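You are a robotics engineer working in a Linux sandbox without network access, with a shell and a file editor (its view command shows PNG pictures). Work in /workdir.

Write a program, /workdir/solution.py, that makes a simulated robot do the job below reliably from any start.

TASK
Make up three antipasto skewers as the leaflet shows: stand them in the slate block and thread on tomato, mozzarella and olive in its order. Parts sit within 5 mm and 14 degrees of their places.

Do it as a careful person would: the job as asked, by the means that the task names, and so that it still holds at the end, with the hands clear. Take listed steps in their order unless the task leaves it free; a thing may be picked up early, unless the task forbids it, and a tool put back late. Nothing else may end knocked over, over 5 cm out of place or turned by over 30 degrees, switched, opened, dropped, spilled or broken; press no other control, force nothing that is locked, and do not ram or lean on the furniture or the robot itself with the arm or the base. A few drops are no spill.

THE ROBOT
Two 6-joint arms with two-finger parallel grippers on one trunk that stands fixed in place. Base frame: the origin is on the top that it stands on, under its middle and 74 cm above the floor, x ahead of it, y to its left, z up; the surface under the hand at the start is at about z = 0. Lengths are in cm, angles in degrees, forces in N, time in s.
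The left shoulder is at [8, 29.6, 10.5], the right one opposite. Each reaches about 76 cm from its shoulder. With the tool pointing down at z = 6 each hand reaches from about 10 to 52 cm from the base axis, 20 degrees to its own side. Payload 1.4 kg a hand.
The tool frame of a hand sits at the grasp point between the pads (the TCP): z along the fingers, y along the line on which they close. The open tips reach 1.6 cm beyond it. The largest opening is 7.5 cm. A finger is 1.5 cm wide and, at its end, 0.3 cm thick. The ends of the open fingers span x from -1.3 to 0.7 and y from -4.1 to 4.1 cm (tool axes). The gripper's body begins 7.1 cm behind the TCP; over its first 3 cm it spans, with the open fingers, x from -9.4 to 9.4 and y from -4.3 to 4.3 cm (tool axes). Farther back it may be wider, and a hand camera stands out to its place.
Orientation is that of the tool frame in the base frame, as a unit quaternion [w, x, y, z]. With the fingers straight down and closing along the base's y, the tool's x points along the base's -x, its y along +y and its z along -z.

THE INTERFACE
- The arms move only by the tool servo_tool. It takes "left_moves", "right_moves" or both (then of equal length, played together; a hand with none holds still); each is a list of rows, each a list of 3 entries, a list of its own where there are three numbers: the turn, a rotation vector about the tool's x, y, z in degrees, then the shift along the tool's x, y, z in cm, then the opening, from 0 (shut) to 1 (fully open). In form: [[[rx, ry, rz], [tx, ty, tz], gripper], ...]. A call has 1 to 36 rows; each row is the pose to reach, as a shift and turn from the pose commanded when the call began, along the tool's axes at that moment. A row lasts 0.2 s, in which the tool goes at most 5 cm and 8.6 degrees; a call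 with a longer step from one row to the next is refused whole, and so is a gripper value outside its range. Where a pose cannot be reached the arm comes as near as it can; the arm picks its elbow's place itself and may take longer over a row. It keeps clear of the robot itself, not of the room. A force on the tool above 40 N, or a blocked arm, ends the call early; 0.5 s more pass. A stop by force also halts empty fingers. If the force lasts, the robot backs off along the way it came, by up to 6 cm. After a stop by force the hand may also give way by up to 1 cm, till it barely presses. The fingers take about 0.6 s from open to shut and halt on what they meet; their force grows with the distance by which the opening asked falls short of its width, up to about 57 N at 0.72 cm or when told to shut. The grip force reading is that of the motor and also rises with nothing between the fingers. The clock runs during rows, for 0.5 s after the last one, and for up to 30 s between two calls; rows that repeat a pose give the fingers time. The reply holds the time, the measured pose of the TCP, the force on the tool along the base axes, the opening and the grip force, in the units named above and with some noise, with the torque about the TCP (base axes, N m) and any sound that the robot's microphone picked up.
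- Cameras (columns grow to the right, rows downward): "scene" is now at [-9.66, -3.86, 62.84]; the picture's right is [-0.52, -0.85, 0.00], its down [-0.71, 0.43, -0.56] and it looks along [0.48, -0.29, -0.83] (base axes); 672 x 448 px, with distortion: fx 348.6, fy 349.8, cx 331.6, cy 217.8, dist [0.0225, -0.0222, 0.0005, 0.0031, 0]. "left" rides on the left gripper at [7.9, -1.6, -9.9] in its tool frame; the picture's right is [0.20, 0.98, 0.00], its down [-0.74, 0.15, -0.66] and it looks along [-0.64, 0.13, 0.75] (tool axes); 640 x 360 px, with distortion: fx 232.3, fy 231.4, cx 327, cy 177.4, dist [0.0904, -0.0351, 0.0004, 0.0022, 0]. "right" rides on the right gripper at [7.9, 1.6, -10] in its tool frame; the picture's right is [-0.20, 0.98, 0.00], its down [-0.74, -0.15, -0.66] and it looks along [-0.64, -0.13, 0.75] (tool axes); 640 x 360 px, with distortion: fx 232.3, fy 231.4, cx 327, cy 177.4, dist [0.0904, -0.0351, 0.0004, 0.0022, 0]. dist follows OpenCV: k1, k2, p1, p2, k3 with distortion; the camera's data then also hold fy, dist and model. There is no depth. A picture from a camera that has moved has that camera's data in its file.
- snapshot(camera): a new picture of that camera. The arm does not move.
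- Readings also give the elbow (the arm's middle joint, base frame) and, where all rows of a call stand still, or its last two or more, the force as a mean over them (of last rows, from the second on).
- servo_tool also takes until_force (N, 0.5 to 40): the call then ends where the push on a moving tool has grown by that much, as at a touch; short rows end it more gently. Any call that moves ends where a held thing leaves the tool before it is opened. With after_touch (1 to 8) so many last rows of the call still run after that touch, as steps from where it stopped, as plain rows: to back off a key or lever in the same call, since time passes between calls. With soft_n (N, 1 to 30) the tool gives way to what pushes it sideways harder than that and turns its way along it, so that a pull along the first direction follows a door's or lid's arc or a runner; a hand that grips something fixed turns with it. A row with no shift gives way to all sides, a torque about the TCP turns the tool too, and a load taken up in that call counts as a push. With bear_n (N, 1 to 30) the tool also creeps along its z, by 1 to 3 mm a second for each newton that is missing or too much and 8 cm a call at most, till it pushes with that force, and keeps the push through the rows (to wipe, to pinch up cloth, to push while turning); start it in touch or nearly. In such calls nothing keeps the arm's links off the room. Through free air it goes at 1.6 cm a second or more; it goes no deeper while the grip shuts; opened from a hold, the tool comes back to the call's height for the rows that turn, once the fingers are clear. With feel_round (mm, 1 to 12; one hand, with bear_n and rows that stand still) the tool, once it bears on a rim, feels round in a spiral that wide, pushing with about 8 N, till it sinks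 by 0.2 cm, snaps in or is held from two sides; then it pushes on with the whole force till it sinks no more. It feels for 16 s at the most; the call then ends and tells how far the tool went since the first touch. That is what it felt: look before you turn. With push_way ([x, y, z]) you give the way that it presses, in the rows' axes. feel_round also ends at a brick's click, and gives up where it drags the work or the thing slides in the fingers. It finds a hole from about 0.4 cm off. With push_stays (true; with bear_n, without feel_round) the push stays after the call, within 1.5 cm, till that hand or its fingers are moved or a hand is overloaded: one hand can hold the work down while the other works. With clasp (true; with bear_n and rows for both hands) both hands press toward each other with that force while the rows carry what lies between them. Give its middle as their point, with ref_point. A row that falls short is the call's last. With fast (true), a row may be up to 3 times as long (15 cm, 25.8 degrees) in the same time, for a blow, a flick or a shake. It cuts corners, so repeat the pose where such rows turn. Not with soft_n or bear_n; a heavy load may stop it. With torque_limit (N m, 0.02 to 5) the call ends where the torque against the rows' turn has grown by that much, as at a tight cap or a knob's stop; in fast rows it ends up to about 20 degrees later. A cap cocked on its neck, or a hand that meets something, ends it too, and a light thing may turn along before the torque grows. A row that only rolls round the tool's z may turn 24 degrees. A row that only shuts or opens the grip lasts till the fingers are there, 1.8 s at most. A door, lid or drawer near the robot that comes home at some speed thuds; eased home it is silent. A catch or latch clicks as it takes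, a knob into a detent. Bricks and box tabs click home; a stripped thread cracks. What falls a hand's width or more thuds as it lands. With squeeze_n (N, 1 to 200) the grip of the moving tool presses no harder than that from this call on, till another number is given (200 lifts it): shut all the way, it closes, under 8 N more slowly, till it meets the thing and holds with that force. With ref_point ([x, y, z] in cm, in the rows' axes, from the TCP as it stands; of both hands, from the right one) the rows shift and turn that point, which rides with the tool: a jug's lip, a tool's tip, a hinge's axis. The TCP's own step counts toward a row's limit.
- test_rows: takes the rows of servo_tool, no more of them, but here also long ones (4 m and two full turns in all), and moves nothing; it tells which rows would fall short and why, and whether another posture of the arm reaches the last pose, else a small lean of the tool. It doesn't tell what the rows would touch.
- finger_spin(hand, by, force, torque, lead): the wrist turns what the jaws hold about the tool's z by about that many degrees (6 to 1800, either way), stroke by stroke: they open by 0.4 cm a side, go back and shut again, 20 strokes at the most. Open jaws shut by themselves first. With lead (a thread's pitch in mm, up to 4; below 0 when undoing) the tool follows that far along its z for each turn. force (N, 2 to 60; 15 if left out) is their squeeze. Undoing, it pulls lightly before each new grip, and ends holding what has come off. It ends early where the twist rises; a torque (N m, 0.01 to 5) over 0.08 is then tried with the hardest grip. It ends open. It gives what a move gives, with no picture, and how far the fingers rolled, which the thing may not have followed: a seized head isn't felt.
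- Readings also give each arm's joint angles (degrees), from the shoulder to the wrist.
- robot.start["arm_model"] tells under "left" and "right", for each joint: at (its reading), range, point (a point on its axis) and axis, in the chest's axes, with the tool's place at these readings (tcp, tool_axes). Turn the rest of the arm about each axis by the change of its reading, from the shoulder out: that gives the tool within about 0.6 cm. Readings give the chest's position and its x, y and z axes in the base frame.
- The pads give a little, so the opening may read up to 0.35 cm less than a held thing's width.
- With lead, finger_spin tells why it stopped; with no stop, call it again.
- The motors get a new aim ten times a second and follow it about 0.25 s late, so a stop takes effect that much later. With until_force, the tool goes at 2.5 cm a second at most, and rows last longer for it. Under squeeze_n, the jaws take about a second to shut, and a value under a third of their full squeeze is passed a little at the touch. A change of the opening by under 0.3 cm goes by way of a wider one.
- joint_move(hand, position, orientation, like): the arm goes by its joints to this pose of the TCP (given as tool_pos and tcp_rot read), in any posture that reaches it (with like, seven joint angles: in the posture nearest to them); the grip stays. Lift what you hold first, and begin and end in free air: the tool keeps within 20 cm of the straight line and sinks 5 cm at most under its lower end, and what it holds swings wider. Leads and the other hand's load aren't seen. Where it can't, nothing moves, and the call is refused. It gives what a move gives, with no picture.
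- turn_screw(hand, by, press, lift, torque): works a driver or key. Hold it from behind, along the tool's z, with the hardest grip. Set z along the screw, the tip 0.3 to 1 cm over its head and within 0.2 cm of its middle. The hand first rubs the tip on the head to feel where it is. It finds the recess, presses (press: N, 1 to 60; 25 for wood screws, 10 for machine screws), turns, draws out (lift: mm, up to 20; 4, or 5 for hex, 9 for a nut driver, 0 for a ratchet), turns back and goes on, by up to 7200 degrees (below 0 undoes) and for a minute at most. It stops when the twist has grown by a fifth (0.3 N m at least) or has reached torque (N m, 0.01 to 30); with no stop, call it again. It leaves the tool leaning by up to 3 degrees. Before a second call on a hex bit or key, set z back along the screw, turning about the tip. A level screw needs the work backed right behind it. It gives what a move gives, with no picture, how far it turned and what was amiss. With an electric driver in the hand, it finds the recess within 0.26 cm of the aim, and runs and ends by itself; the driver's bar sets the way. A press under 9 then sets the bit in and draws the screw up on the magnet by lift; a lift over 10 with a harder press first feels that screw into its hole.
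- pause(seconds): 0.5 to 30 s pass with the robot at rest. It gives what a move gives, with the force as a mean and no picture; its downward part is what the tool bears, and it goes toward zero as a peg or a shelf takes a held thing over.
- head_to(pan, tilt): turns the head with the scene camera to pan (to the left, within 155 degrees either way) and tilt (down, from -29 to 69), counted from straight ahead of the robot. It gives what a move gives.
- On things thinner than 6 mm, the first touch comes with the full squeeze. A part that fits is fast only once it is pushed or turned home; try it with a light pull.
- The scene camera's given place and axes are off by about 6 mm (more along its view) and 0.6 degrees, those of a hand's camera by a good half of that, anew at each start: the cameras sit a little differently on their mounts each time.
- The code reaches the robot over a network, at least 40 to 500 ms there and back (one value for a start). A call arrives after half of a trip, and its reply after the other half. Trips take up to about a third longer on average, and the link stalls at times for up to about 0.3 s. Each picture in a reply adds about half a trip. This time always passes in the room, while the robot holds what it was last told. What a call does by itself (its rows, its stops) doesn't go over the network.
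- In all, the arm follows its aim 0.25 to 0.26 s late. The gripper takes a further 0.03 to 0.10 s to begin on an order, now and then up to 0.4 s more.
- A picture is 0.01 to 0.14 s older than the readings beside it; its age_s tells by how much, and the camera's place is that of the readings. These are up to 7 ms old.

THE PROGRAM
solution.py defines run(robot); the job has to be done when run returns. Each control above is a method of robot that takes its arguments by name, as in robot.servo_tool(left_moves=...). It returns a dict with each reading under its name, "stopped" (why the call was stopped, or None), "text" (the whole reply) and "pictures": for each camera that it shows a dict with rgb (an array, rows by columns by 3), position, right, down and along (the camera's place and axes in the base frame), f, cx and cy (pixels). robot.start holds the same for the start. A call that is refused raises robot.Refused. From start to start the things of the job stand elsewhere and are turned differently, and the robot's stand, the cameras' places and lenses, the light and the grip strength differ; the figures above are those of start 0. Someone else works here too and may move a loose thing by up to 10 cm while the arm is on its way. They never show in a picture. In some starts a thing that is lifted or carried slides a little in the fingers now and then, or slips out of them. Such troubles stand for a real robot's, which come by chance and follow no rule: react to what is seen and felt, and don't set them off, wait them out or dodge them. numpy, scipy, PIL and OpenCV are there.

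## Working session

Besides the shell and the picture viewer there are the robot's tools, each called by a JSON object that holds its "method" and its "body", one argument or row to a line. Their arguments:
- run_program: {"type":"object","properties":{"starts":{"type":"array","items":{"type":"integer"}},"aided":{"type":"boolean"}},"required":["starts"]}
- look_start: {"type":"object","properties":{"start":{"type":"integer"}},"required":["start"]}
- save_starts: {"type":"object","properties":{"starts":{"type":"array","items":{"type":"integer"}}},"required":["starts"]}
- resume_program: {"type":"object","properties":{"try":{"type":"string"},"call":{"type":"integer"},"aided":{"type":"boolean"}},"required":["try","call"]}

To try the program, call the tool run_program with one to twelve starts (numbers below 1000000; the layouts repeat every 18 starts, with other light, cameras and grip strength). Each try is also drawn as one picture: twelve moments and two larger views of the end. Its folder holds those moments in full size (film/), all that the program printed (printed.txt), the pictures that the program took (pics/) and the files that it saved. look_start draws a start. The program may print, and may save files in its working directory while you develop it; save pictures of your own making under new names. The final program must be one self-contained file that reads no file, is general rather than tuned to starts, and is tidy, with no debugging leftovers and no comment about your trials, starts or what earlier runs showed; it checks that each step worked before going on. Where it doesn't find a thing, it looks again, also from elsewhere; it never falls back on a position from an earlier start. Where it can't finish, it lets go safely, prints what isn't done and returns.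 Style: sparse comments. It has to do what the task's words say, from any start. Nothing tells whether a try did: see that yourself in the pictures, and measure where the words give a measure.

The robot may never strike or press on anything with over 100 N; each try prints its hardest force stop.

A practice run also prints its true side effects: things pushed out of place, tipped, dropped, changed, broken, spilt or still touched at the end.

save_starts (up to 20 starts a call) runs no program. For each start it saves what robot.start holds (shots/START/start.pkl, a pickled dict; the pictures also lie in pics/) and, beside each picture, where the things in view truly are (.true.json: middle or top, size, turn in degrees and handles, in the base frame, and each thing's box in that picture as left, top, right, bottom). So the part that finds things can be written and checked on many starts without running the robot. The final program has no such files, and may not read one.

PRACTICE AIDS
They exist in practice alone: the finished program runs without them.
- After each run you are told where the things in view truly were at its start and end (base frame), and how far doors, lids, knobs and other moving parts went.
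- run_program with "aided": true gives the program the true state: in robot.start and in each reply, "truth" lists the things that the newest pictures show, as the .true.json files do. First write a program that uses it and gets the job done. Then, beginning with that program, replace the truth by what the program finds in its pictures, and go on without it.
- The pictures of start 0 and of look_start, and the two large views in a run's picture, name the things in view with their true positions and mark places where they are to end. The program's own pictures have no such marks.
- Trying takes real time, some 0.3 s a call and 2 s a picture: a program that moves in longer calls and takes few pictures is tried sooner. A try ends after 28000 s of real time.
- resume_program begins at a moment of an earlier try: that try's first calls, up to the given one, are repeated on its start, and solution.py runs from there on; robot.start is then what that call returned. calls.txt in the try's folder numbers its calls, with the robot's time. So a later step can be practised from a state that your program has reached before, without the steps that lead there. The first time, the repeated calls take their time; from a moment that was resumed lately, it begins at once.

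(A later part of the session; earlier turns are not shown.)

```bash
cd /workdir; wc -l dev/*.py; cat dev/p1_math.py dev/p2_view.py
```

```text
    44 dev/base.py
     3 dev/build.py
    19 dev/cam.py
    23 dev/e1.py
    18 dev/e2.py
    28 dev/e3.py
    31 dev/e4.py
    29 dev/kin.py
    14 dev/mont.py
   124 dev/p1_math.py
   211 dev/p2_view.py
   207 dev/p3_find.py
   230 dev/p4_arm.py
   311 dev/p5_world.py
   103 dev/p6_eye.py
   663 dev/p7_job.py
    49 dev/x1.py
    65 dev/x2.py
    16 dev/x3.py
     7 dev/x4.py
    28 dev/x5.py
    12 dev/x6.py
    55 dev/xbase.py
  2290 total
"""Stands three skewers in the slate block and threads tomato, mozzarella and olive on them.

The head camera maps the table. The hand camera, located by the slate's outline, guides every
grasp and insertion, since the arm's own readings are some millimetres and degrees off.
Lengths are in cm, angles in degrees.
"""
import contextlib
import copy
import itertools

import cv2
import numpy as np
from scipy import ndimage
from scipy.optimize import least_squares
from scipy.spatial.transform import Rotation

UP = np.array([0.0, 0.0, 1.0])
DOWN = np.diag([-1.0, 1.0, -1.0])


def norm(v):
    return np.linalg.norm(v, axis=-1)


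def unit(v):
    v = np.asarray(v, float)
    return v / np.maximum(norm(v), 1e-9)[..., None]


def wrap(a, period=360.0):
    return (a + period / 2) % period - period / 2


def heading(v):
    return np.degrees(np.arctan2(v[..., 1], v[..., 0]))


def angle(a, b):
    return np.degrees(np.arccos(np.clip(np.sum(unit(a) * unit(b), -1), -1, 1)))


def about(axis, a):
    a = np.radians(np.asarray(a, float))
    M = np.zeros(a.shape + (3, 3))
    i, j = (axis + 1) % 3, (axis + 2) % 3
    M[..., axis, axis] = 1
    M[..., i, i] = M[..., j, j] = np.cos(a)
    M[..., j, i] = np.sin(a)
    M[..., i, j] = -np.sin(a)
    return M


def turn(v):
    return cv2.Rodrigues(np.radians(np.asarray(v, float)))[0]


def turn_of(R):
    return np.degrees(Rotation.from_matrix(R).as_rotvec())


def swing(a, b):
    """The shortest rotation that takes direction a to direction b."""
    return turn(unit(np.cross(a, b)) * angle(a, b))


def attitude(yaw, pitch):
    """Fingers down, leaning by pitch toward the heading yaw, away from the hand camera."""
    return about(2, yaw) @ about(1, -np.asarray(pitch, float)) @ DOWN


def across(axis):
    a = unit(np.cross(axis, UP if abs(axis[2]) < 0.9 else [1.0, 0.0, 0.0]))
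    return a, np.cross(axis, a)


def ring(centre, radius, n, axis=UP):
    """Points on a circle and their tangents."""
    a, b = across(axis)
    t = np.linspace(0, 2 * np.pi, n, endpoint=False)[:, None]
    return centre + radius * (np.cos(t) * a + np.sin(t) * b), np.cos(t) * b - np.sin(t) * a


def line(a, b, n):
    a, b = np.asarray(a, float), np.asarray(b, float)
    t = ((np.arange(n) + 0.5) / n)[:, None]
    return a + t * (b - a), np.tile(unit(b - a), (n, 1))


def grid(*values):
    return (g.ravel() for g in np.meshgrid(*values))


def joined(parts):
    return tuple(np.concatenate(p) for p in zip(*parts))


class Pose:
    def __init__(self, p, R):
        self.p, self.R = np.array(p, float), np.array(R, float)

    @staticmethod
    def flat(x, y, yaw):
        return Pose([x, y, 0.0], about(2, yaw))

    def __call__(self, points):
        return np.asarray(points, float) @ self.R.T + self.p

    def __matmul__(self, other):
        return Pose(self(other.p), self.R @ other.R)

    def local(self, points):
        return (np.asarray(points, float) - self.p) @ self.R

    def inv(self):
        return Pose(-self.p @ self.R, self.R.T)

    def shifted(self, by):
        return Pose(self.p + by, self.R)

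    def nudged(self, x):
        return Pose(self.p + x[:3], turn(x[3:6]) @ self.R)

    def plan(self):
        return np.array([self.p[0], self.p[1], heading(self.R[:, 0])])


# ---------------------------------------------------------------- pictures

class View:
    def __init__(self, pic):
        self.rgb = np.asarray(pic["rgb"], np.float32)
        self.smooth = cv2.GaussianBlur(400 * (self.rgb / 255) ** 2.2, (0, 0), 0.7)
        self.size = np.array(self.rgb.shape[1::-1])
        self.f = np.array([pic["f"], pic.get("fy", pic["f"])])
        self.centre = np.array([pic["cx"], pic["cy"]])
        self.dist = np.array(pic.get("dist", np.zeros(5)), float)
        u, _, vt = np.linalg.svd(np.array([pic["right"], pic["down"], pic["along"]], float).T)
        self.pose = Pose(pic["position"], u @ vt)
        self.hidden = np.zeros(self.rgb.shape[:2], np.uint8)
        self.colour, self.sides, self.weight = np.zeros(3), None, 0.5
        self.classify()

    def classify(self):
        """Sorts pixels by colour, with greys and the table as white balance and exposure."""
        log = np.log(cv2.GaussianBlur(self.rgb, (0, 0), 0.8) + 8)
        rg, gb, light = log[..., 0] - log[..., 1], log[..., 1] - log[..., 2], log.max(2)
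        grey = (np.abs(rg - 0.03) < 0.15) & (np.abs(gb - 0.02) < 0.12) & (light > 4.0)
        table = (rg > 0.26) & (rg < 0.75) & (gb < 0.19)
        if grey.sum() > 500:
            rg = rg - np.median(rg[grey])
        if table.sum() > 500:
            gb = gb - np.median(gb[table]) + 0.03
        light = light - np.median(light[table] if table.sum() > 500 else light)
        plain = (rg < 0.17) & (gb < 0.22)
        self.is_ = {
            "tomato": (rg > 0.72) & (rg + 0.5 * light + 0.5 * gb > 0.95),
            "olive": (rg < 0.06) & (gb > 0.42),
            "mozzarella": plain & (light > -0.1),
            "skewer": (rg > 0.05) & (rg < 0.65) & (gb > 0.2),
            "white": plain & (gb < 0.15) & (light > 0.1),
            "slate": plain & (light < 0.1),
            "wood": (rg > 0.08) & (rg < 0.45) & (gb > 0.2) & (light > 0.1),
            "table": (rg > 0.2) & (rg < 0.8) & (gb < 0.2),
        }
        self.may_be = {"tomato": rg > 0.68, "olive": (rg < 0.12) & (gb > 0.25), "skewer": self.is_["skewer"],
                       "mozzarella": (rg < 0.25) & (gb < 0.3) & (light > -0.5)}

    def at(self, pose):
        view = copy.copy(self)
        view.pose = pose
        return view

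    def unmasked(self):
        view = copy.copy(self)
        view.hidden = np.zeros_like(self.hidden)
        return view

    def seeking(self, kind, uv):
        """A copy that favours the rim of a thing of this kind, seen at these pixels, over its shading."""
        view = copy.copy(self)
        view.sides = self.may_be[kind].astype(np.float32), self.is_[kind].astype(np.float32)
        if kind != "skewer":
            view.colour = unit(np.median(unit(self.sample(uv)), 0))
        return view

    def without(self, rods=(), hulls=()):
        """A copy in which these rods (end, end, radius) and convex bodies count as hidden."""
        view = copy.copy(self)
        view.hidden = self.hidden.copy()
        for a, b, r in rods:
            ends = np.array([a, b])
            if np.all(self.pose.local(ends)[:, 2] > r + 0.5) and angle(ends - self.pose.p, self.pose.R[:, 2]).min() < 70:
                view.hide(np.concatenate([ring(c, r, 10, unit(c - self.pose.p))[0] for c in ends]), 1)
        for points in hulls:
            view.hide(points, 3)
        return view

    def share(self, uv, *colours):
        """How many of these pixels, as far as they are shown, have one of the colours."""
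        uv = uv[self.shows(uv, 0)].round().astype(int)
        return np.any([self.is_[c][uv[:, 1], uv[:, 0]] for c in colours], 0).sum() / max(len(uv), 1)

    def project(self, points):
        q = self.pose.local(points)
        z = np.maximum(q[..., 2], 0.05)
        x, y = q[..., 0] / z, q[..., 1] / z
        r2 = np.minimum(x * x + y * y, 2.6)
        k1, k2, p1, p2, k3 = self.dist
        g = 1 + r2 * (k1 + r2 * (k2 + r2 * k3))
        xc, yc = np.clip(x, -2, 2), np.clip(y, -2, 2)
        u = x * g + 2 * p1 * xc * yc + p2 * (r2 + 2 * xc * xc)
        v = y * g + p1 * (r2 + 2 * yc * yc) + 2 * p2 * xc * yc
        return np.stack([u, v], -1) * self.f + self.centre

    def ray(self, uv):
        uv = np.asarray(uv, float)
        n = cv2.undistortPoints(((uv - self.centre) / self.f).reshape(-1, 1, 2), np.eye(3), self.dist)
        d = np.c_[n.reshape(-1, 2), np.ones(len(n))] @ self.pose.R.T
        return unit(d).reshape(uv.shape[:-1] + (3,))

    def on_level(self, uv, z):
        d = self.ray(uv)
        return self.pose.p + d * (z - self.pose.p[2]) / np.minimum(d[..., 2:], -1e-3)

    def sample(self, uv, image=None):
        image = self.smooth if image is None else image
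        uv = np.asarray(uv, np.float32)
        flat = np.clip(uv.reshape(-1, 2), -9, 2000)
        pad = np.zeros((-len(flat) % 512, 2), np.float32)
        grid = np.concatenate([flat, pad]).reshape(-1, 512, 2)
        out = cv2.remap(image, grid, None, cv2.INTER_LINEAR, borderMode=cv2.BORDER_REPLICATE)
        return out.reshape((-1,) + image.shape[2:])[:len(flat)].reshape(uv.shape[:-1] + image.shape[2:])

    def shows(self, uv, border=3):
        inside = np.all((uv > border) & (uv < self.size - 1 - border), -1)
        return inside & (self.sample(uv, self.hidden) == 0)

    def hide(self, points, grow=0):
        points = np.asarray(points, float)
        points = points[self.pose.local(points)[:, 2] > 0.5]
        if len(points) < 2:
            return
        hull = cv2.convexHull(np.clip(self.project(points), -3000, 3000).round().astype(np.int32))
        cv2.fillConvexPoly(self.hidden, hull, 255)
        if grow:
            cv2.polylines(self.hidden, [hull], True, 255, 2 * grow + 1)

    def outline(self, points, tangents):
        uv = self.project(points)
        t = unit(self.project(points + 0.01 * tangents) - uv)
        return uv, np.stack([t[:, 1], -t[:, 0]], -1)


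def find_edges(view, uv, normal, reach):
    """Offset along each normal to the colour edge next to it, and that edge's strength."""
    t = np.arange(-reach - 1.0, reach + 5.01, 0.5)
    n = 4 * reach + 1
    along = normal[:, ::-1] * [1, -1]
    spots = uv[:, None] + t[:, None] * normal[:, None]
    profile = sum(view.sample(spots + s * along[:, None]) for s in (-0.8, 0, 0.8)) / 3
    food = view.colour.any()
    if food:
        profile = 400 * (profile / 400) ** 0.8
    change = profile[:, 2:] - profile[:, :-2]
    # Before a background of another hue, a change of brightness alone may be only shading.
    other_hue = np.clip(norm(np.cross(unit(profile[:, n + 2:n + 4].mean(1)), view.colour)) / 0.15 - 0.8, 0, 1)
    change -= 0.6 * (other_hue[:, None] * (change @ view.colour))[..., None] * view.colour
    slope = norm(change) / (profile[:, 1:-1].mean((1, 2))[:, None] + 8) * (1.25 if food else 1)
    peaks = slope[:, 1:-1] * ((slope[:, 1:-1] >= slope[:, :-2]) & (slope[:, 1:-1] >= slope[:, 2:]))
    if food:
        peaks = np.maximum(peaks - 0.8 * ndimage.grey_opening(slope, (1, 13))[:, 1:-1], 0)
    t, spots, strength = t[2:n + 2], spots[:, 2:n + 2], peaks[:, :n]
    if view.sides:
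        depths = ((1.5, 1), (2.5, 1), (4, 0.8), (6, 0.6))[:4 if food else 2]
        inner = np.max([w * view.sample(spots - s * normal[:, None], view.sides[0]) for s, w in depths], 0)
        outer = view.sample(spots + 2.5 * normal[:, None], view.sides[1])
        strength = strength * (0.15 + 0.85 * inner) * (1 - 0.9 * outer)
    score = strength * np.exp(-0.5 * (t / reach) ** 2)
    if food:
        score /= np.hypot(1, np.max([peaks[:, j:j + n] for j in range(2, 9)], 0) / 0.15)
    k, rows = score.argmax(1), np.arange(len(uv))
    a, b, c = (slope[rows, k + j] for j in range(3))
    return t[k] + 0.25 * np.clip((a - c) / np.minimum(a - 2 * b + c, -1e-9), -1, 1), strength[rows, k]


class Fit:
    """Moves the parameters x till outline(x), pixels and normals, lies on edges in the view.

    The prior has the given mean and spread, a covariance or a list of deviations."""

    def __init__(self, view, outline, mean, spread, reaches=(6, 4, 3, 2, 2), start=None):
        mean, spread = np.array(mean, float), np.array(spread, float)
        self.cov = spread if spread.ndim == 2 else np.diag(spread ** 2)
        prior = np.linalg.inv(self.cov)
        self.x = x = np.array(mean if start is None else start, float)
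        self.seen = self.count = self.share = self.merit = self.surprise = 0
        for reach in reaches:
            uv, normal = outline(x)
            seen = view.shows(uv)
            if seen.sum() < 6:
                return
            J = np.stack([np.sum((outline(x + 1e-3 * e)[0] - uv) * normal, 1) / 1e-3
                          for e in np.eye(len(x))], 1)[seen]
            offset, strength = find_edges(view, uv[seen], normal[seen], reach)
            trust = np.clip(strength / 0.04 - 0.6, 0, 1)
            step = np.zeros(len(x))
            for scale in np.geomspace(reach, max(reach / 5, 0.5), 5):
                w = trust / (1 + ((offset - J @ step) / scale) ** 2) ** 2 / 0.4 ** 2
                H = J.T @ (w[:, None] * J) + prior
                step = np.linalg.solve(H, J.T @ (w * offset) + prior @ (mean - x))
            x += step
        self.seen, self.count = int(seen.sum()), int(np.sum((np.abs(offset - J @ step) < 0.9) & (trust > 0.3)))
        self.share = self.count / self.seen
        self.merit = self.count * self.share
        self.cov = np.linalg.inv(H)
        self.surprise = float(np.sqrt((x - mean) @ prior @ (x - mean)))


def block_edges(size, eye, step=0.5):
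    """Visible edges of a box that stands on the origin, seen from eye."""
    half = np.array(size[:2]) / 2
    corners = half * np.array([[1, 1], [-1, 1], [-1, -1], [1, -1]])
    parts = []
    for a, b in zip(corners, np.roll(corners, -1, 0)):
        n = round(norm(b - a) / step)
        facing = np.dot(eye[:2] - a, unit(a + b)) / max(eye[2], 1.0)
        if not 0 < facing < 0.15:
            parts.append(line([*a, size[2]], [*b, size[2]], n))
        if facing > 0.15:
            parts.append(line([*a, 0], [*b, 0], n // 2))
    return joined(parts)


def box_corners(lo, hi):
    return np.array(list(itertools.product(*zip(lo, hi))), float)
```

```bash
cd /workdir; cat dev/p3_find.py dev/p4_arm.py
```

```text
# ---------------------------------------------------------------- the things and how to find them

SLATE, HOLDER, BOARD = (23.0, 8.0, 2.7), (16.0, 5.0, 2.2), (18.0, 18.0, 1.2)
BLOCKS = {"slate": SLATE, "holder": HOLDER, "board": BOARD}
COLOURS = {"slate": "slate", "holder": "white", "board": "wood"}
SLATE_HOLES, HOLDER_HOLES, HOLE_RADIUS = (-7.5, 0.0, 7.5), (-5.5, 0.0, 5.5), 0.745
SLATE_FLOOR, HOLDER_FLOOR = 1.0, 0.6
HANDLE_RADIUS, FOOT_RADIUS, HANDLE_LENGTH, SKEWER_LENGTH = 0.7, 0.62, 3.5, 13.4
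LEAFLET_FACE = np.array([[-21, -9.65, 0], [21, -9.65, 0], [21, 5.4, 26.4], [-21, 5.4, 26.4]])
LEAFLET_FOOT = np.array([[-21, -9.65, 0], [21, -9.65, 0], [21, 9.65, 0], [-21, 9.65, 0]])

# Spheroids with cut ends: radius, half axis along the bore, half height.
SHAPES = {"tomato": (1.55, 1.46, 1.3), "mozzarella": (1.51, 1.48, 1.26), "olive": (1.15, 1.61, 1.35)}

# The leaflet's steps 3 to 5: what goes on each skewer along the slate, lowest layer first.
LAYERS = (("tomato", "olive", "tomato"),
          ("mozzarella", "mozzarella", "mozzarella"),
          ("olive", "tomato", "olive"))

CELL = 0.5
GRID = np.stack(np.meshgrid(np.arange(-35, 100, CELL), np.arange(-90, 90, CELL), indexing="ij"), -1)


def colour_map(views, colour, level):
    """Seen from above: 1 where the views show a block of this colour and height, -1 where not, else 0."""
    top, foot = (np.dstack([GRID, np.full(GRID.shape[:2], z)]) for z in (level, 0.3))
    total, count = np.zeros((2,) + GRID.shape[:2], np.float32)
    for view in views:
        uv = view.project(top)
        seen = view.shows(uv)
        bare = view.sample(view.project(foot), (view.is_["table"] & ~view.is_[colour]).astype(np.float32))
        total += seen * (2 * view.sample(uv, view.is_[colour].astype(np.float32)) * (1 - bare) - 1)
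        count += seen
    return total / np.maximum(count, 1)


def find_block(views, size, colour, allowed=None, rim=2.0):
    """The plan (x, y, yaw) of the best rectangle of this colour, and its score, 1 at the most."""
    chart = colour_map(views, colour, size[2])
    if allowed is not None:
        chart[~allowed] = np.minimum(chart[~allowed], 0)
    n = int((np.hypot(*size[:2]) / 2 + rim) / CELL) + 1
    cells = np.stack(np.meshgrid(*[np.arange(-n, n + 1) * CELL] * 2, indexing="ij"), -1)
    best = None, -1.0
    for yaw in np.arange(0, 90 if size[0] == size[1] else 180, 4.0):
        out = (np.abs(cells @ about(2, yaw)[:2, :2]) - np.array(size[:2]) / 2).max(-1)
        inner, outer = out < 0, (out >= 0) & (out < rim)
        kernel = (inner / inner.sum() - outer / outer.sum()).astype(np.float32) / 2
        score = cv2.filter2D(chart, -1, kernel, borderType=cv2.BORDER_CONSTANT)
        k = np.unravel_index(score.argmax(), score.shape)
        if score[k] > best[1]:
            best = np.r_[GRID[k], yaw], float(score[k])
    return best


def edges_of(name, plan, view):
    """The edges of a block or the leaflet that the view may show, in the thing's own frame."""
    if name == "leaflet":
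        return joined([line(a, b, 30) for a, b in zip(LEAFLET_FACE, np.roll(LEAFLET_FACE, -1, 0))])
    parts = [block_edges(BLOCKS[name], Pose.flat(*plan).local(view.pose.p))]
    if name == "slate":
        parts += [ring(np.array([x, 0, SLATE[2]]), HOLE_RADIUS, 16) for x in SLATE_HOLES]
    return joined(parts)


def refine_plan(view, name, plan, spread):
    """The best fit of a thing's edges from starts round a plan."""
    points, tangents = edges_of(name, plan, view)

    def outline(x):
        pose = Pose.flat(*x)
        return view.outline(pose(points), tangents @ pose.R.T)

    fits = []
    for start in Pose.flat(*plan)(1.3 * np.array([[0, 0, 0], [1, 0, 0], [-1, 0, 0], [0, 1, 0], [0, -1, 0]])):
        fits.append(Fit(view, outline, plan, [spread] * 3, (9, 6, 4, 3, 2, 2), np.r_[start[:2], plan[2]]))
        if fits[-1].share > 0.93 or fits[-1].seen < 20:
            break
    return max(fits, key=lambda f: f.merit - f.surprise ** 2)


def printed(view):
    """1 where the view shows white paper with print on it, else -1."""
    white = view.is_["white"].astype(np.uint8)
    grey = view.rgb.min(2)
    paper = cv2.morphologyEx(grey, cv2.MORPH_CLOSE, np.ones((13, 13)))
    sheet = cv2.morphologyEx(white, cv2.MORPH_CLOSE, np.ones((13, 13))) > 0
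    ink = cv2.GaussianBlur(((grey < 0.7 * paper) & sheet).astype(np.float32), (0, 0), 7)
    return cv2.GaussianBlur(2 * sheet * np.clip(ink / 0.04, 0.2, 1).astype(np.float32) - 1, (0, 0), 2)


def leaflet_score(views, images, plans):
    u, v = (g.reshape(-1, 1) for g in np.meshgrid(np.linspace(0.03, 0.97, 11), np.linspace(0.05, 0.95, 7)))
    t = np.linspace(0, 1, 9)[:, None]
    a, b, c, d = LEAFLET_FACE
    face = a + u * (b - a) + v * (d - a)
    down, side = unit(a - d) * 2, np.array([2, 0, 0])
    rim = np.concatenate([a + t * (b - a) + down, a + t * (b - a) + 2 * down, d + t * (c - d) - down,
                          (a + t * (d - a) - side)[3:], (b + t * (c - b) + side)[3:]])
    weights = np.r_[np.full(len(face), 0.6 / len(face)), np.full(len(rim), -0.4 / len(rim))]
    points = np.einsum("nij,mj->nmi", about(2, plans[:, 2]), np.r_[face, rim])
    points[..., :2] += plans[:, None, :2]
    total, count = np.zeros((2,) + points.shape[:2])
    for view, image in zip(views, images):
        uv = view.project(points)
        seen = view.shows(uv)
        total += seen * view.sample(uv, image)
        count += seen
    return (total / np.maximum(count, 1)) @ weights


def find_leaflet(views):
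    """The plan of the leaflet's stand, its face toward the camera, and a score."""
    images = [printed(view) for view in views]
    plans = np.array(list(itertools.product(np.arange(-20, 95, 5.0), np.arange(-80, 81, 5.0),
                                            np.arange(-180, 180, 12.0))))
    plans = plans[np.abs(wrap(heading(plans[:, :2] - views[0].pose.p[:2]) - 90 - plans[:, 2])) < 62]
    plans = plans[np.argsort(-leaflet_score(views, images, plans))[:8]]
    steps = np.array(list(itertools.product((-1, 0, 1), repeat=3))) * [1, 1, 2.5]
    for size in (3, 2, 2, 1, 1, 1, 0.5, 0.5):
        tries = plans[:, None] + size * steps
        score = leaflet_score(views, images, tries.reshape(-1, 3)).reshape(len(plans), -1)
        plans = tries[np.arange(len(plans)), score.argmax(1)]
    return plans[score.max(1).argmax()], float(score.max())


def food_edges(kind, centre, axis, eye, n=36):
    """Points and tangents of a piece's silhouette."""
    a, c, h = SHAPES[kind]
    sight = unit(centre - eye)
    side = ring(np.zeros(3), 1.0, n, sight)[0]
    lean = np.full((n, 1), a / norm(centre - eye))
    for _ in range(2):
        normal = side * np.sqrt(1 - lean ** 2) - sight * lean
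        up = normal @ axis
        flat = normal - up[:, None] * axis
        z = np.clip(c * c * up / np.hypot(a * norm(flat), c * up), -h, h)
        rim = (a * np.sqrt(1 - (z / c) ** 2))[:, None] * unit(flat) + z[:, None] * axis
        lean = np.sum(rim * normal, 1)[:, None] / norm(centre - eye)
    return centre + rim, unit(np.cross(normal, centre + rim - eye))


def handle_edges(foot, axis, eye, sunk=0.0):
    """Points and tangents of a handle's silhouette, but for the part sunk in a hole."""
    side = unit(np.cross(axis, foot - eye))
    front = np.cross(side, axis) * np.sign(np.dot(np.cross(side, axis), eye - foot))
    top = foot + HANDLE_LENGTH * axis
    parts = [line(foot + (sunk + 0.15) * axis + out, top + out, 12) for out in np.outer([-1, 1], HANDLE_RADIUS * side)]
    t = np.radians(np.linspace(-65, 65, 9))[:, None]
    for centre, out, r in [(top, -front, HANDLE_RADIUS)] + [(foot, front, FOOT_RADIUS)] * int(sunk == 0):
        parts.append((centre + r * (np.cos(t) * out + np.sin(t) * side), np.cos(t) * side - np.sin(t) * out))
    return joined(parts)


def half_height(kind, axis):
    """How far a piece along this axis reaches below its centre, or a skewer below its handle's end."""
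    up = np.abs(axis[..., 2])
    flat = np.sqrt(np.maximum(1 - up ** 2, 0))
    if kind == "skewer":
        return HANDLE_RADIUS * flat
    a, c, h = SHAPES[kind]
    z = np.minimum(c * c * up / np.hypot(a * flat, c * up), h)
    return a * np.sqrt(1 - (z / c) ** 2) * flat + z * up


def find_bore(view, piece):
    """The direction in which a piece's bore shows as a dark pit, and that pit's contrast."""
    rim = cv2.convexHull(piece.pixels(view, 1.0).round().astype(np.int32))
    body = cv2.fillConvexPoly(np.zeros_like(view.hidden), rim, 1) * (view.hidden == 0)
    light = view.smooth.max(2) - (piece.kind != "mozzarella") * view.smooth.min(2)
    light = np.log(np.minimum(light, np.percentile(view.sample(piece.pixels(view, 0.5), light), 80)) + 4) * body
    size = 2 * int(0.6 * view.f[0] / max(view.pose.local(piece.point)[2], 8)) + 1
    pits = cv2.morphologyEx(light, cv2.MORPH_BLACKHAT, cv2.getStructuringElement(cv2.MORPH_ELLIPSE, (size, size))) * body
    best = unit(view.pose.p - piece.point)
    t = np.linspace(0, 2 * np.pi, 8, endpoint=False)[:, None, None]
    for span, n in ((3.0, 61), (0.08, 9)):
        a, b = across(best)
        x, y = (g.reshape(-1, 1) for g in np.meshgrid(*[np.linspace(-span, span, n)] * 2))
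        axes = unit(best + x * a + y * b)[np.hypot(x, y)[:, 0] <= span]
        u = unit(np.cross(axes, a))
        circle = np.cos(t) * u + np.sin(t) * np.cross(axes, u)
        middle = piece.point + (SHAPES[piece.kind][2] - 0.08) * axes
        dark = sum(view.sample(view.project(middle + r * circle), pits).mean(0) for r in (0.1, 0.25)) / 2
        dark *= axes[:, 2] > -0.25
        best = axes[dark.argmax()]
    return best, float(dark.max())


def food_blobs(view, kind, reach):
    """Pixels at the middle of blobs with this food's colour and about its size on the table."""
    mask = view.is_[kind] & (view.hidden == 0)
    holes, n = ndimage.label(~mask)
    mask |= (np.bincount(holes.ravel()) < 350)[holes]
    depth = cv2.distanceTransform(mask.astype(np.uint8), cv2.DIST_L2, 5)
    depth = cv2.GaussianBlur(depth, (0, 0), 1.0)
    rows, cols = np.nonzero((depth > 1.3) & (depth == cv2.dilate(depth, np.ones((7, 7)))))
    found = []
    for row, col in sorted(zip(rows, cols), key=lambda k: -depth[k]):
        uv = np.array([col, row], float)
        point = view.pose.local(view.on_level(uv, 1.5))
        radius = view.f[0] * SHAPES[kind][0] / max(point[2], 1)
        fresh = all(norm(uv - other) > 1.3 * radius for other in found)
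        if fresh and 0.5 * radius < depth[row, col] + 0.8 < 1.5 * radius and norm(point) < reach:
            found.append(uv)
    return found


# ---------------------------------------------------------------- the arms

UPPER_ARM, FOREARM, WRIST, ELBOW_KINK = 26.4, 25.22, 7.4, 13.76
TCP_OFFSET = np.array([4.4, 0.0, 16.64])
# Finger sections in the tool frame: z, x of the back edge, x of the front edge, thickness.
FINGER = ((1.6, -0.7, 0.7, 0.3), (0.9, -1.3, 0.7, 0.4), (0.0, -2.0, 0.7, 0.55), (-1.1, -2.8, 0.8, 0.8),
          (-2.5, -3.9, 0.8, 1.3), (-4.0, -5.3, 0.9, 1.9), (-5.3, -7.0, 0.9, 2.3), (-6.3, -9.4, 1.0, 2.4))
FULL_OPENING = 7.5
# Joint friction is repeatable if each joint always arrives from the same side, over this much.
RUN_UP = np.array([1.1, 1.7, 1.7, -1.7, -1.8, 1.7])
# What is calibrated: joint offsets, sag, the camera's shift and turn on its mount, backlash, the stand's shift and tilt.
OFFSETS, SAG, MOUNT, BACKLASH, SHIFT, TILT = (slice(*k) for k in itertools.pairwise((0, 6, 9, 15, 21, 24, 26)))
CAL_MEAN = np.r_[0, 0.4, 0.35, 0, 0, 0, 0.5, -0.1, 0.25, [0] * 12, 0, 0, -0.2, 0, -0.9]
CAL_SPREAD = np.r_[0.5, 0.5, 0.5, 2.5, 2.5, 4, [0.4] * 3, [0.25] * 3, [0.35] * 3, 0.1, [0.07] * 5, [0.3] * 3, 0.2, 0.4]


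def forward(q, base):
    """TCP position, tool rotation and the points shoulder, elbow, wrist and hand pivot."""
    q = np.asarray(q, float)
    Z = about(2, q[..., 0])
    shoulder = base + 2 * Z[..., 0]
    elbow = shoulder + UPPER_ARM * (Z @ about(1, q[..., 1]))[..., 2]
    wrist = elbow + FOREARM * (Z @ about(1, q[..., 1] + q[..., 2] - ELBOW_KINK))[..., 2]
    A = Z @ about(1, q[..., 1:4].sum(-1) - 180)
    pivot = wrist - WRIST * A[..., 2]
    R = A @ about(0, q[..., 4]) @ DOWN @ about(2, q[..., 5])
    return pivot + R @ TCP_OFFSET, R, (shoulder, elbow, wrist, pivot)


def inverse(p, R, base):
    """Joint angles for a tool pose; out of reach, the elbow comes out straight."""
    pivot = p - R @ TCP_OFFSET - base
    q1 = heading(pivot)
    L = np.swapaxes(about(2, q1), -1, -2) @ R
    lean = np.arctan2(L[..., 0, 2], -L[..., 2, 2])
    q5 = np.degrees(np.arcsin(np.clip(L[..., 1, 2], -1, 1)))
    r = norm(pivot[..., :2]) - 2 - WRIST * np.sin(lean)
    h = pivot[..., 2] + WRIST * np.cos(lean)
    bend = np.arccos(np.clip((r * r + h * h - UPPER_ARM ** 2 - FOREARM ** 2) / (2 * UPPER_ARM * FOREARM), -1, 1))
    q2 = np.degrees(np.arctan2(r, h) - np.arctan2(FOREARM * np.sin(bend), UPPER_ARM + FOREARM * np.cos(bend)))
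    q3 = np.degrees(bend) + ELBOW_KINK
    M = np.swapaxes(about(1, -np.degrees(lean)) @ about(0, q5) @ DOWN, -1, -2) @ L
    return np.stack([q1, q2, q3, 180 - np.degrees(lean) - q2 - q3, q5, heading(M[..., 0])], -1)


def joint_error(q, cal):
    """True joint angles less the read ones: offsets, backlash, and sag under gravity."""
    error = np.broadcast_to(cal[OFFSETS] + cal[BACKLASH], np.shape(q)).copy()
    hand = np.sin(np.radians(q[..., 1:4].sum(-1)))
    error[..., 1:4] += cal[SAG] * np.stack([np.sin(np.radians(q[..., 1])) + 0.5 * hand, hand, hand], -1)
    return error


class Arm:
    def __init__(self, robot, side):
        self.robot, self.side = robot, side
        start = robot.start
        model = start["arm_model"][side]
        self.base = np.round(start["chest position"], 1) + [*model["point"][0][:2], model["point"][1][2]]
        low, high = model["range"][0]
        first = sorted(np.array([low, high]) * model["axis"][0][2])
        self.low = np.array([first[0] + 5, -80, 21, -82, -80, -113])
        self.high = np.array([first[1] - 5, 110, 168, 85, 80, 113])
        self.read(start)
        self.aim = Pose(*forward(self.q, self.base)[:2])
        self.opening = self.width
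        self.mount = self.aim.inv() @ View(start["pictures"][side]).pose
        self.cal = CAL_MEAN.copy()
        self.lag = 0.2 * RUN_UP
        self.load = np.zeros((0, 4))
        self.synced = True

    def read(self, reply):
        w, x, y, z = reply[self.side + "_tcp_rot"]
        R = Rotation.from_quat([x, y, z, w]).as_matrix()
        self.q = inverse(np.array(reply[self.side + "_tool_pos"], float), R, self.base)
        self.width = reply[self.side + "_gripper_width"]
        self.force = np.array(reply[self.side + "_wrist_force"], float)

    def stand(self, cal):
        return Pose(self.base + cal[SHIFT], turn([*cal[TILT], 0]))

    def tool(self, q=None, cal=None):
        q, cal = self.q if q is None else q, self.cal if cal is None else cal
        return self.stand(cal) @ Pose(*forward(q + joint_error(q, cal), 0)[:2])

    def eye(self, cal=None):
        return self.mount.nudged((self.cal if cal is None else cal)[MOUNT])

    def solve(self, p, R):
        pose = self.stand(self.cal).inv() @ Pose(p, R)
        true = inverse(pose.p, pose.R, 0)
        return true - joint_error(true - self.cal[OFFSETS], self.cal)

    def reach(self, p, R):
        """Like solve, but the tool leans outward as far as the wrist or the reach makes it."""
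        for _ in range(40):
            q = self.solve(p, R)
            if q[3] < self.high[3] + 1.5 and q[2] > self.low[2] - 3:
                break
            R = turn(about(2, q[0]) @ [0, -1.5, 0]) @ R
        return np.clip(q, self.low - 3, self.high + 1.5)

    def allows(self, q, slack=0):
        return np.all((q >= self.low - slack) & (q <= self.high + slack), -1)

    def hand_balls(self, width, laden):
        """Rows of x, y, z, radius and the room wanted around each ball, in the tool frame."""
        balls = []
        for z, back, front, thick in FINGER:
            r = thick / 2
            for x in np.linspace(back + r, front - r, 2 + int((front - back) / 2.2)):
                z_in = min(z, 1.6 - r) if z > -6 else z - 0.9
                balls += [(x, s * (width / 2 + r), z_in, r, 0.3 + 0.12 * (1.6 - z)) for s in (-1, 1)]
        balls += [(x, y, -7.9, 1.2, 1.0) for x in np.linspace(-8.2, -0.2, 5) for y in (-3.1, -1, 1, 3.1)]
        balls += [(-4.4, 0, z, 3.3, 1.5) for z in (-11, -14)]
        lens = self.mount.p - 0.8 * self.mount.R[:, 2]
        balls += [(*lens, 1.8, 1.2)] + [(x, lens[1] * x / 8, -11.6, 0.8, 1.2) for x in (0, 2, 4, 6)]
        return np.array(balls + [(*b, 0.8) for b in self.load if laden])

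    def body(self, q, width, laden=True):
        """Balls that cover the arm at the joint angles q: centres, radii, wanted room; the last
        nine are the arm's links."""
        tool = self.tool(np.atleast_2d(q))
        p, R, (shoulder, elbow, wrist, pivot) = tool.p, tool.R, forward(inverse(tool.p, tool.R, self.base), self.base)[2]
        hand = self.hand_balls(width, laden)
        links = [pivot, wrist] + [wrist + t * (elbow - wrist) + UP for t in (0.25, 0.5, 0.75)]
        links += [elbow + t * (shoulder - elbow) for t in (0, 0.25, 0.5, 0.75)]
        centres = np.concatenate([np.einsum("nij,mj->nmi", R, hand[:, :3]) + p[:, None], np.stack(links, 1)], 1)
        return (centres, np.r_[hand[:, 3], 5, 4.5, 4.5, 4.5, 5, 6, 5, 4.2, 4.2],
                np.r_[hand[:, 4], [2.0] * 9], (shoulder, elbow))

    def rods(self):
        centres, radii, _, _ = self.body(self.q, self.width)
        foot = self.base * [1, 1, 0]
        return [(c, c, r + 0.6) for c, r in zip(centres[0], radii)] + [(foot + 2 * UP, self.base + 2 * UP, 5.0)]

    def plate(self):
        return box_corners([-4.5, -11, 0], [4.5, 11, 0]) + self.base * [1, 1, 0]

    def hide_hand(self, view, tool):
        for s in (-1, 1):
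            for sections in (FINGER[:4], FINGER[3:7]):
                view.hide(tool([[x, s * (self.width / 2 + t), z] for z, back, front, thick in sections
                                for x in (back, front + 0.1) for t in (-0.02, thick)]), 3)
            view.hide(tool(box_corners([-8, s * self.width / 2, -7], [1, s * (self.width / 2 + 2.4), -5.2])), 6)
        view.hide(tool(box_corners([-9, -5, -9], [1.2, 5, -6.3])), 5)

    def rows(self, path, opening):
        p, R, _ = forward(np.array(path), self.base)
        grip = float(np.clip(opening / FULL_OPENING, 0, 1))
        return [[turn_of(self.aim.R.T @ r).tolist(), self.aim.local(x).tolist(), grip] for x, r in zip(p, R)]

    def commanded(self):
        return inverse(self.aim.p, self.aim.R, self.base)

    def play(self, path, opening=None, **options):
        """Runs one row for each set of joint angles; gives the reason if it was stopped."""
        self.opening = self.opening if opening is None else opening
        for k in range(0, len(path), 22):
            part = path[k:k + 22]
            reply = self.robot.servo_tool(**{self.side + "_moves": self.rows(part, self.opening)}, **options)
            self.read(reply)
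            self.aim = Pose(*forward(part[-1], self.base)[:2])
            off = Pose(*forward(self.q, self.base)[:2])
            astray = "out of reach" in reply["text"] or norm(off.p - self.aim.p) > 3.5
            note("   CALL off", off.p - self.aim.p, self.q - part[-1], self.q, [l for l in reply["text"].split("\n") if "of reach" in l]) if norm(off.p - self.aim.p) > 2.2 or astray else None
            if reply["stopped"] or astray:
                self.aim, self.synced = off, False
                return reply["stopped"] or "it fell short"
        return None

    def steps(self, points, pace=4.0, start=None):
        """The joint path through these points, cut into rows of at most pace cm."""
        path = [self.commanded() if start is None else start]
        for q in points:
            fine = np.linspace(path[-1], q, 9)
            p, R, _ = forward(fine, self.base)
            spin = np.degrees(Rotation.from_matrix(np.swapaxes(R[:-1], 1, 2) @ R[1:]).magnitude())
            n = int(np.ceil(8 * max(norm(np.diff(p, axis=0)).max() / pace, spin.max() / 7.5, 1e-3)))
            path += list(np.linspace(path[-1], q, n + 1)[1:])
        return path[1:]

    def glide(self, points, pace=4.0, **options):
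        return self.play(self.steps(points, pace), **options)

    def straight(self, by, pace=1.5, **options):
        tool, n = self.tool(self.commanded()), int(np.ceil(norm(by) / pace))
        points = [self.reach(tool.p + t * by, tool.R) for t in np.linspace(0, 1, n + 1)[1:]]
        return self.glide(points, pace + 0.2, **options)

    def grip(self, opening, **options):
        return self.play([self.commanded()] * 2, opening, **options)

    def sync(self):
        """Makes the robot's commanded pose known again after a stop, by a tiny absolute move."""
        if not self.synced:
            x, y, z, w = Rotation.from_matrix(self.aim.R).as_quat()
            try:
                self.read(self.robot.joint_move(hand=self.side, position=self.aim.p.tolist(),
                                                orientation=[w, x, y, z]))
                self.synced = True
            except self.robot.Refused:
                pass

    def settle(self, pose, point=np.zeros(3), within=0.06, tries=4):
        """Brings the tool to a pose exactly, judged by a point that rides with it."""
        self.sync()
        goal = self.solve(pose.p, pose.R)
        for _ in range(tries):
            q = goal + self.lag
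            first = self.steps([q - RUN_UP], 2.5)
            stopped = self.play(first + [q - t * RUN_UP for t in (1, 0.75, 0.5, 0.25, 0)])
            if stopped:
                return stopped
            self.lag = np.clip(self.lag + 0.7 * (goal - self.q), -1.5, 1.5)
            miss = self.tool()(point) - pose(point)
            if norm(miss[:2]) < within and abs(miss[2]) < 0.2:
                break
        return None

    def look(self):
        view = View(self.robot.snapshot(camera=self.side)["pictures"][self.side])
        read = view.pose @ self.mount.inv()
        self.q = inverse(read.p, read.R, self.base)
        view.pose = self.tool() @ self.eye()
        self.hide_hand(view, self.tool())
        return view
```

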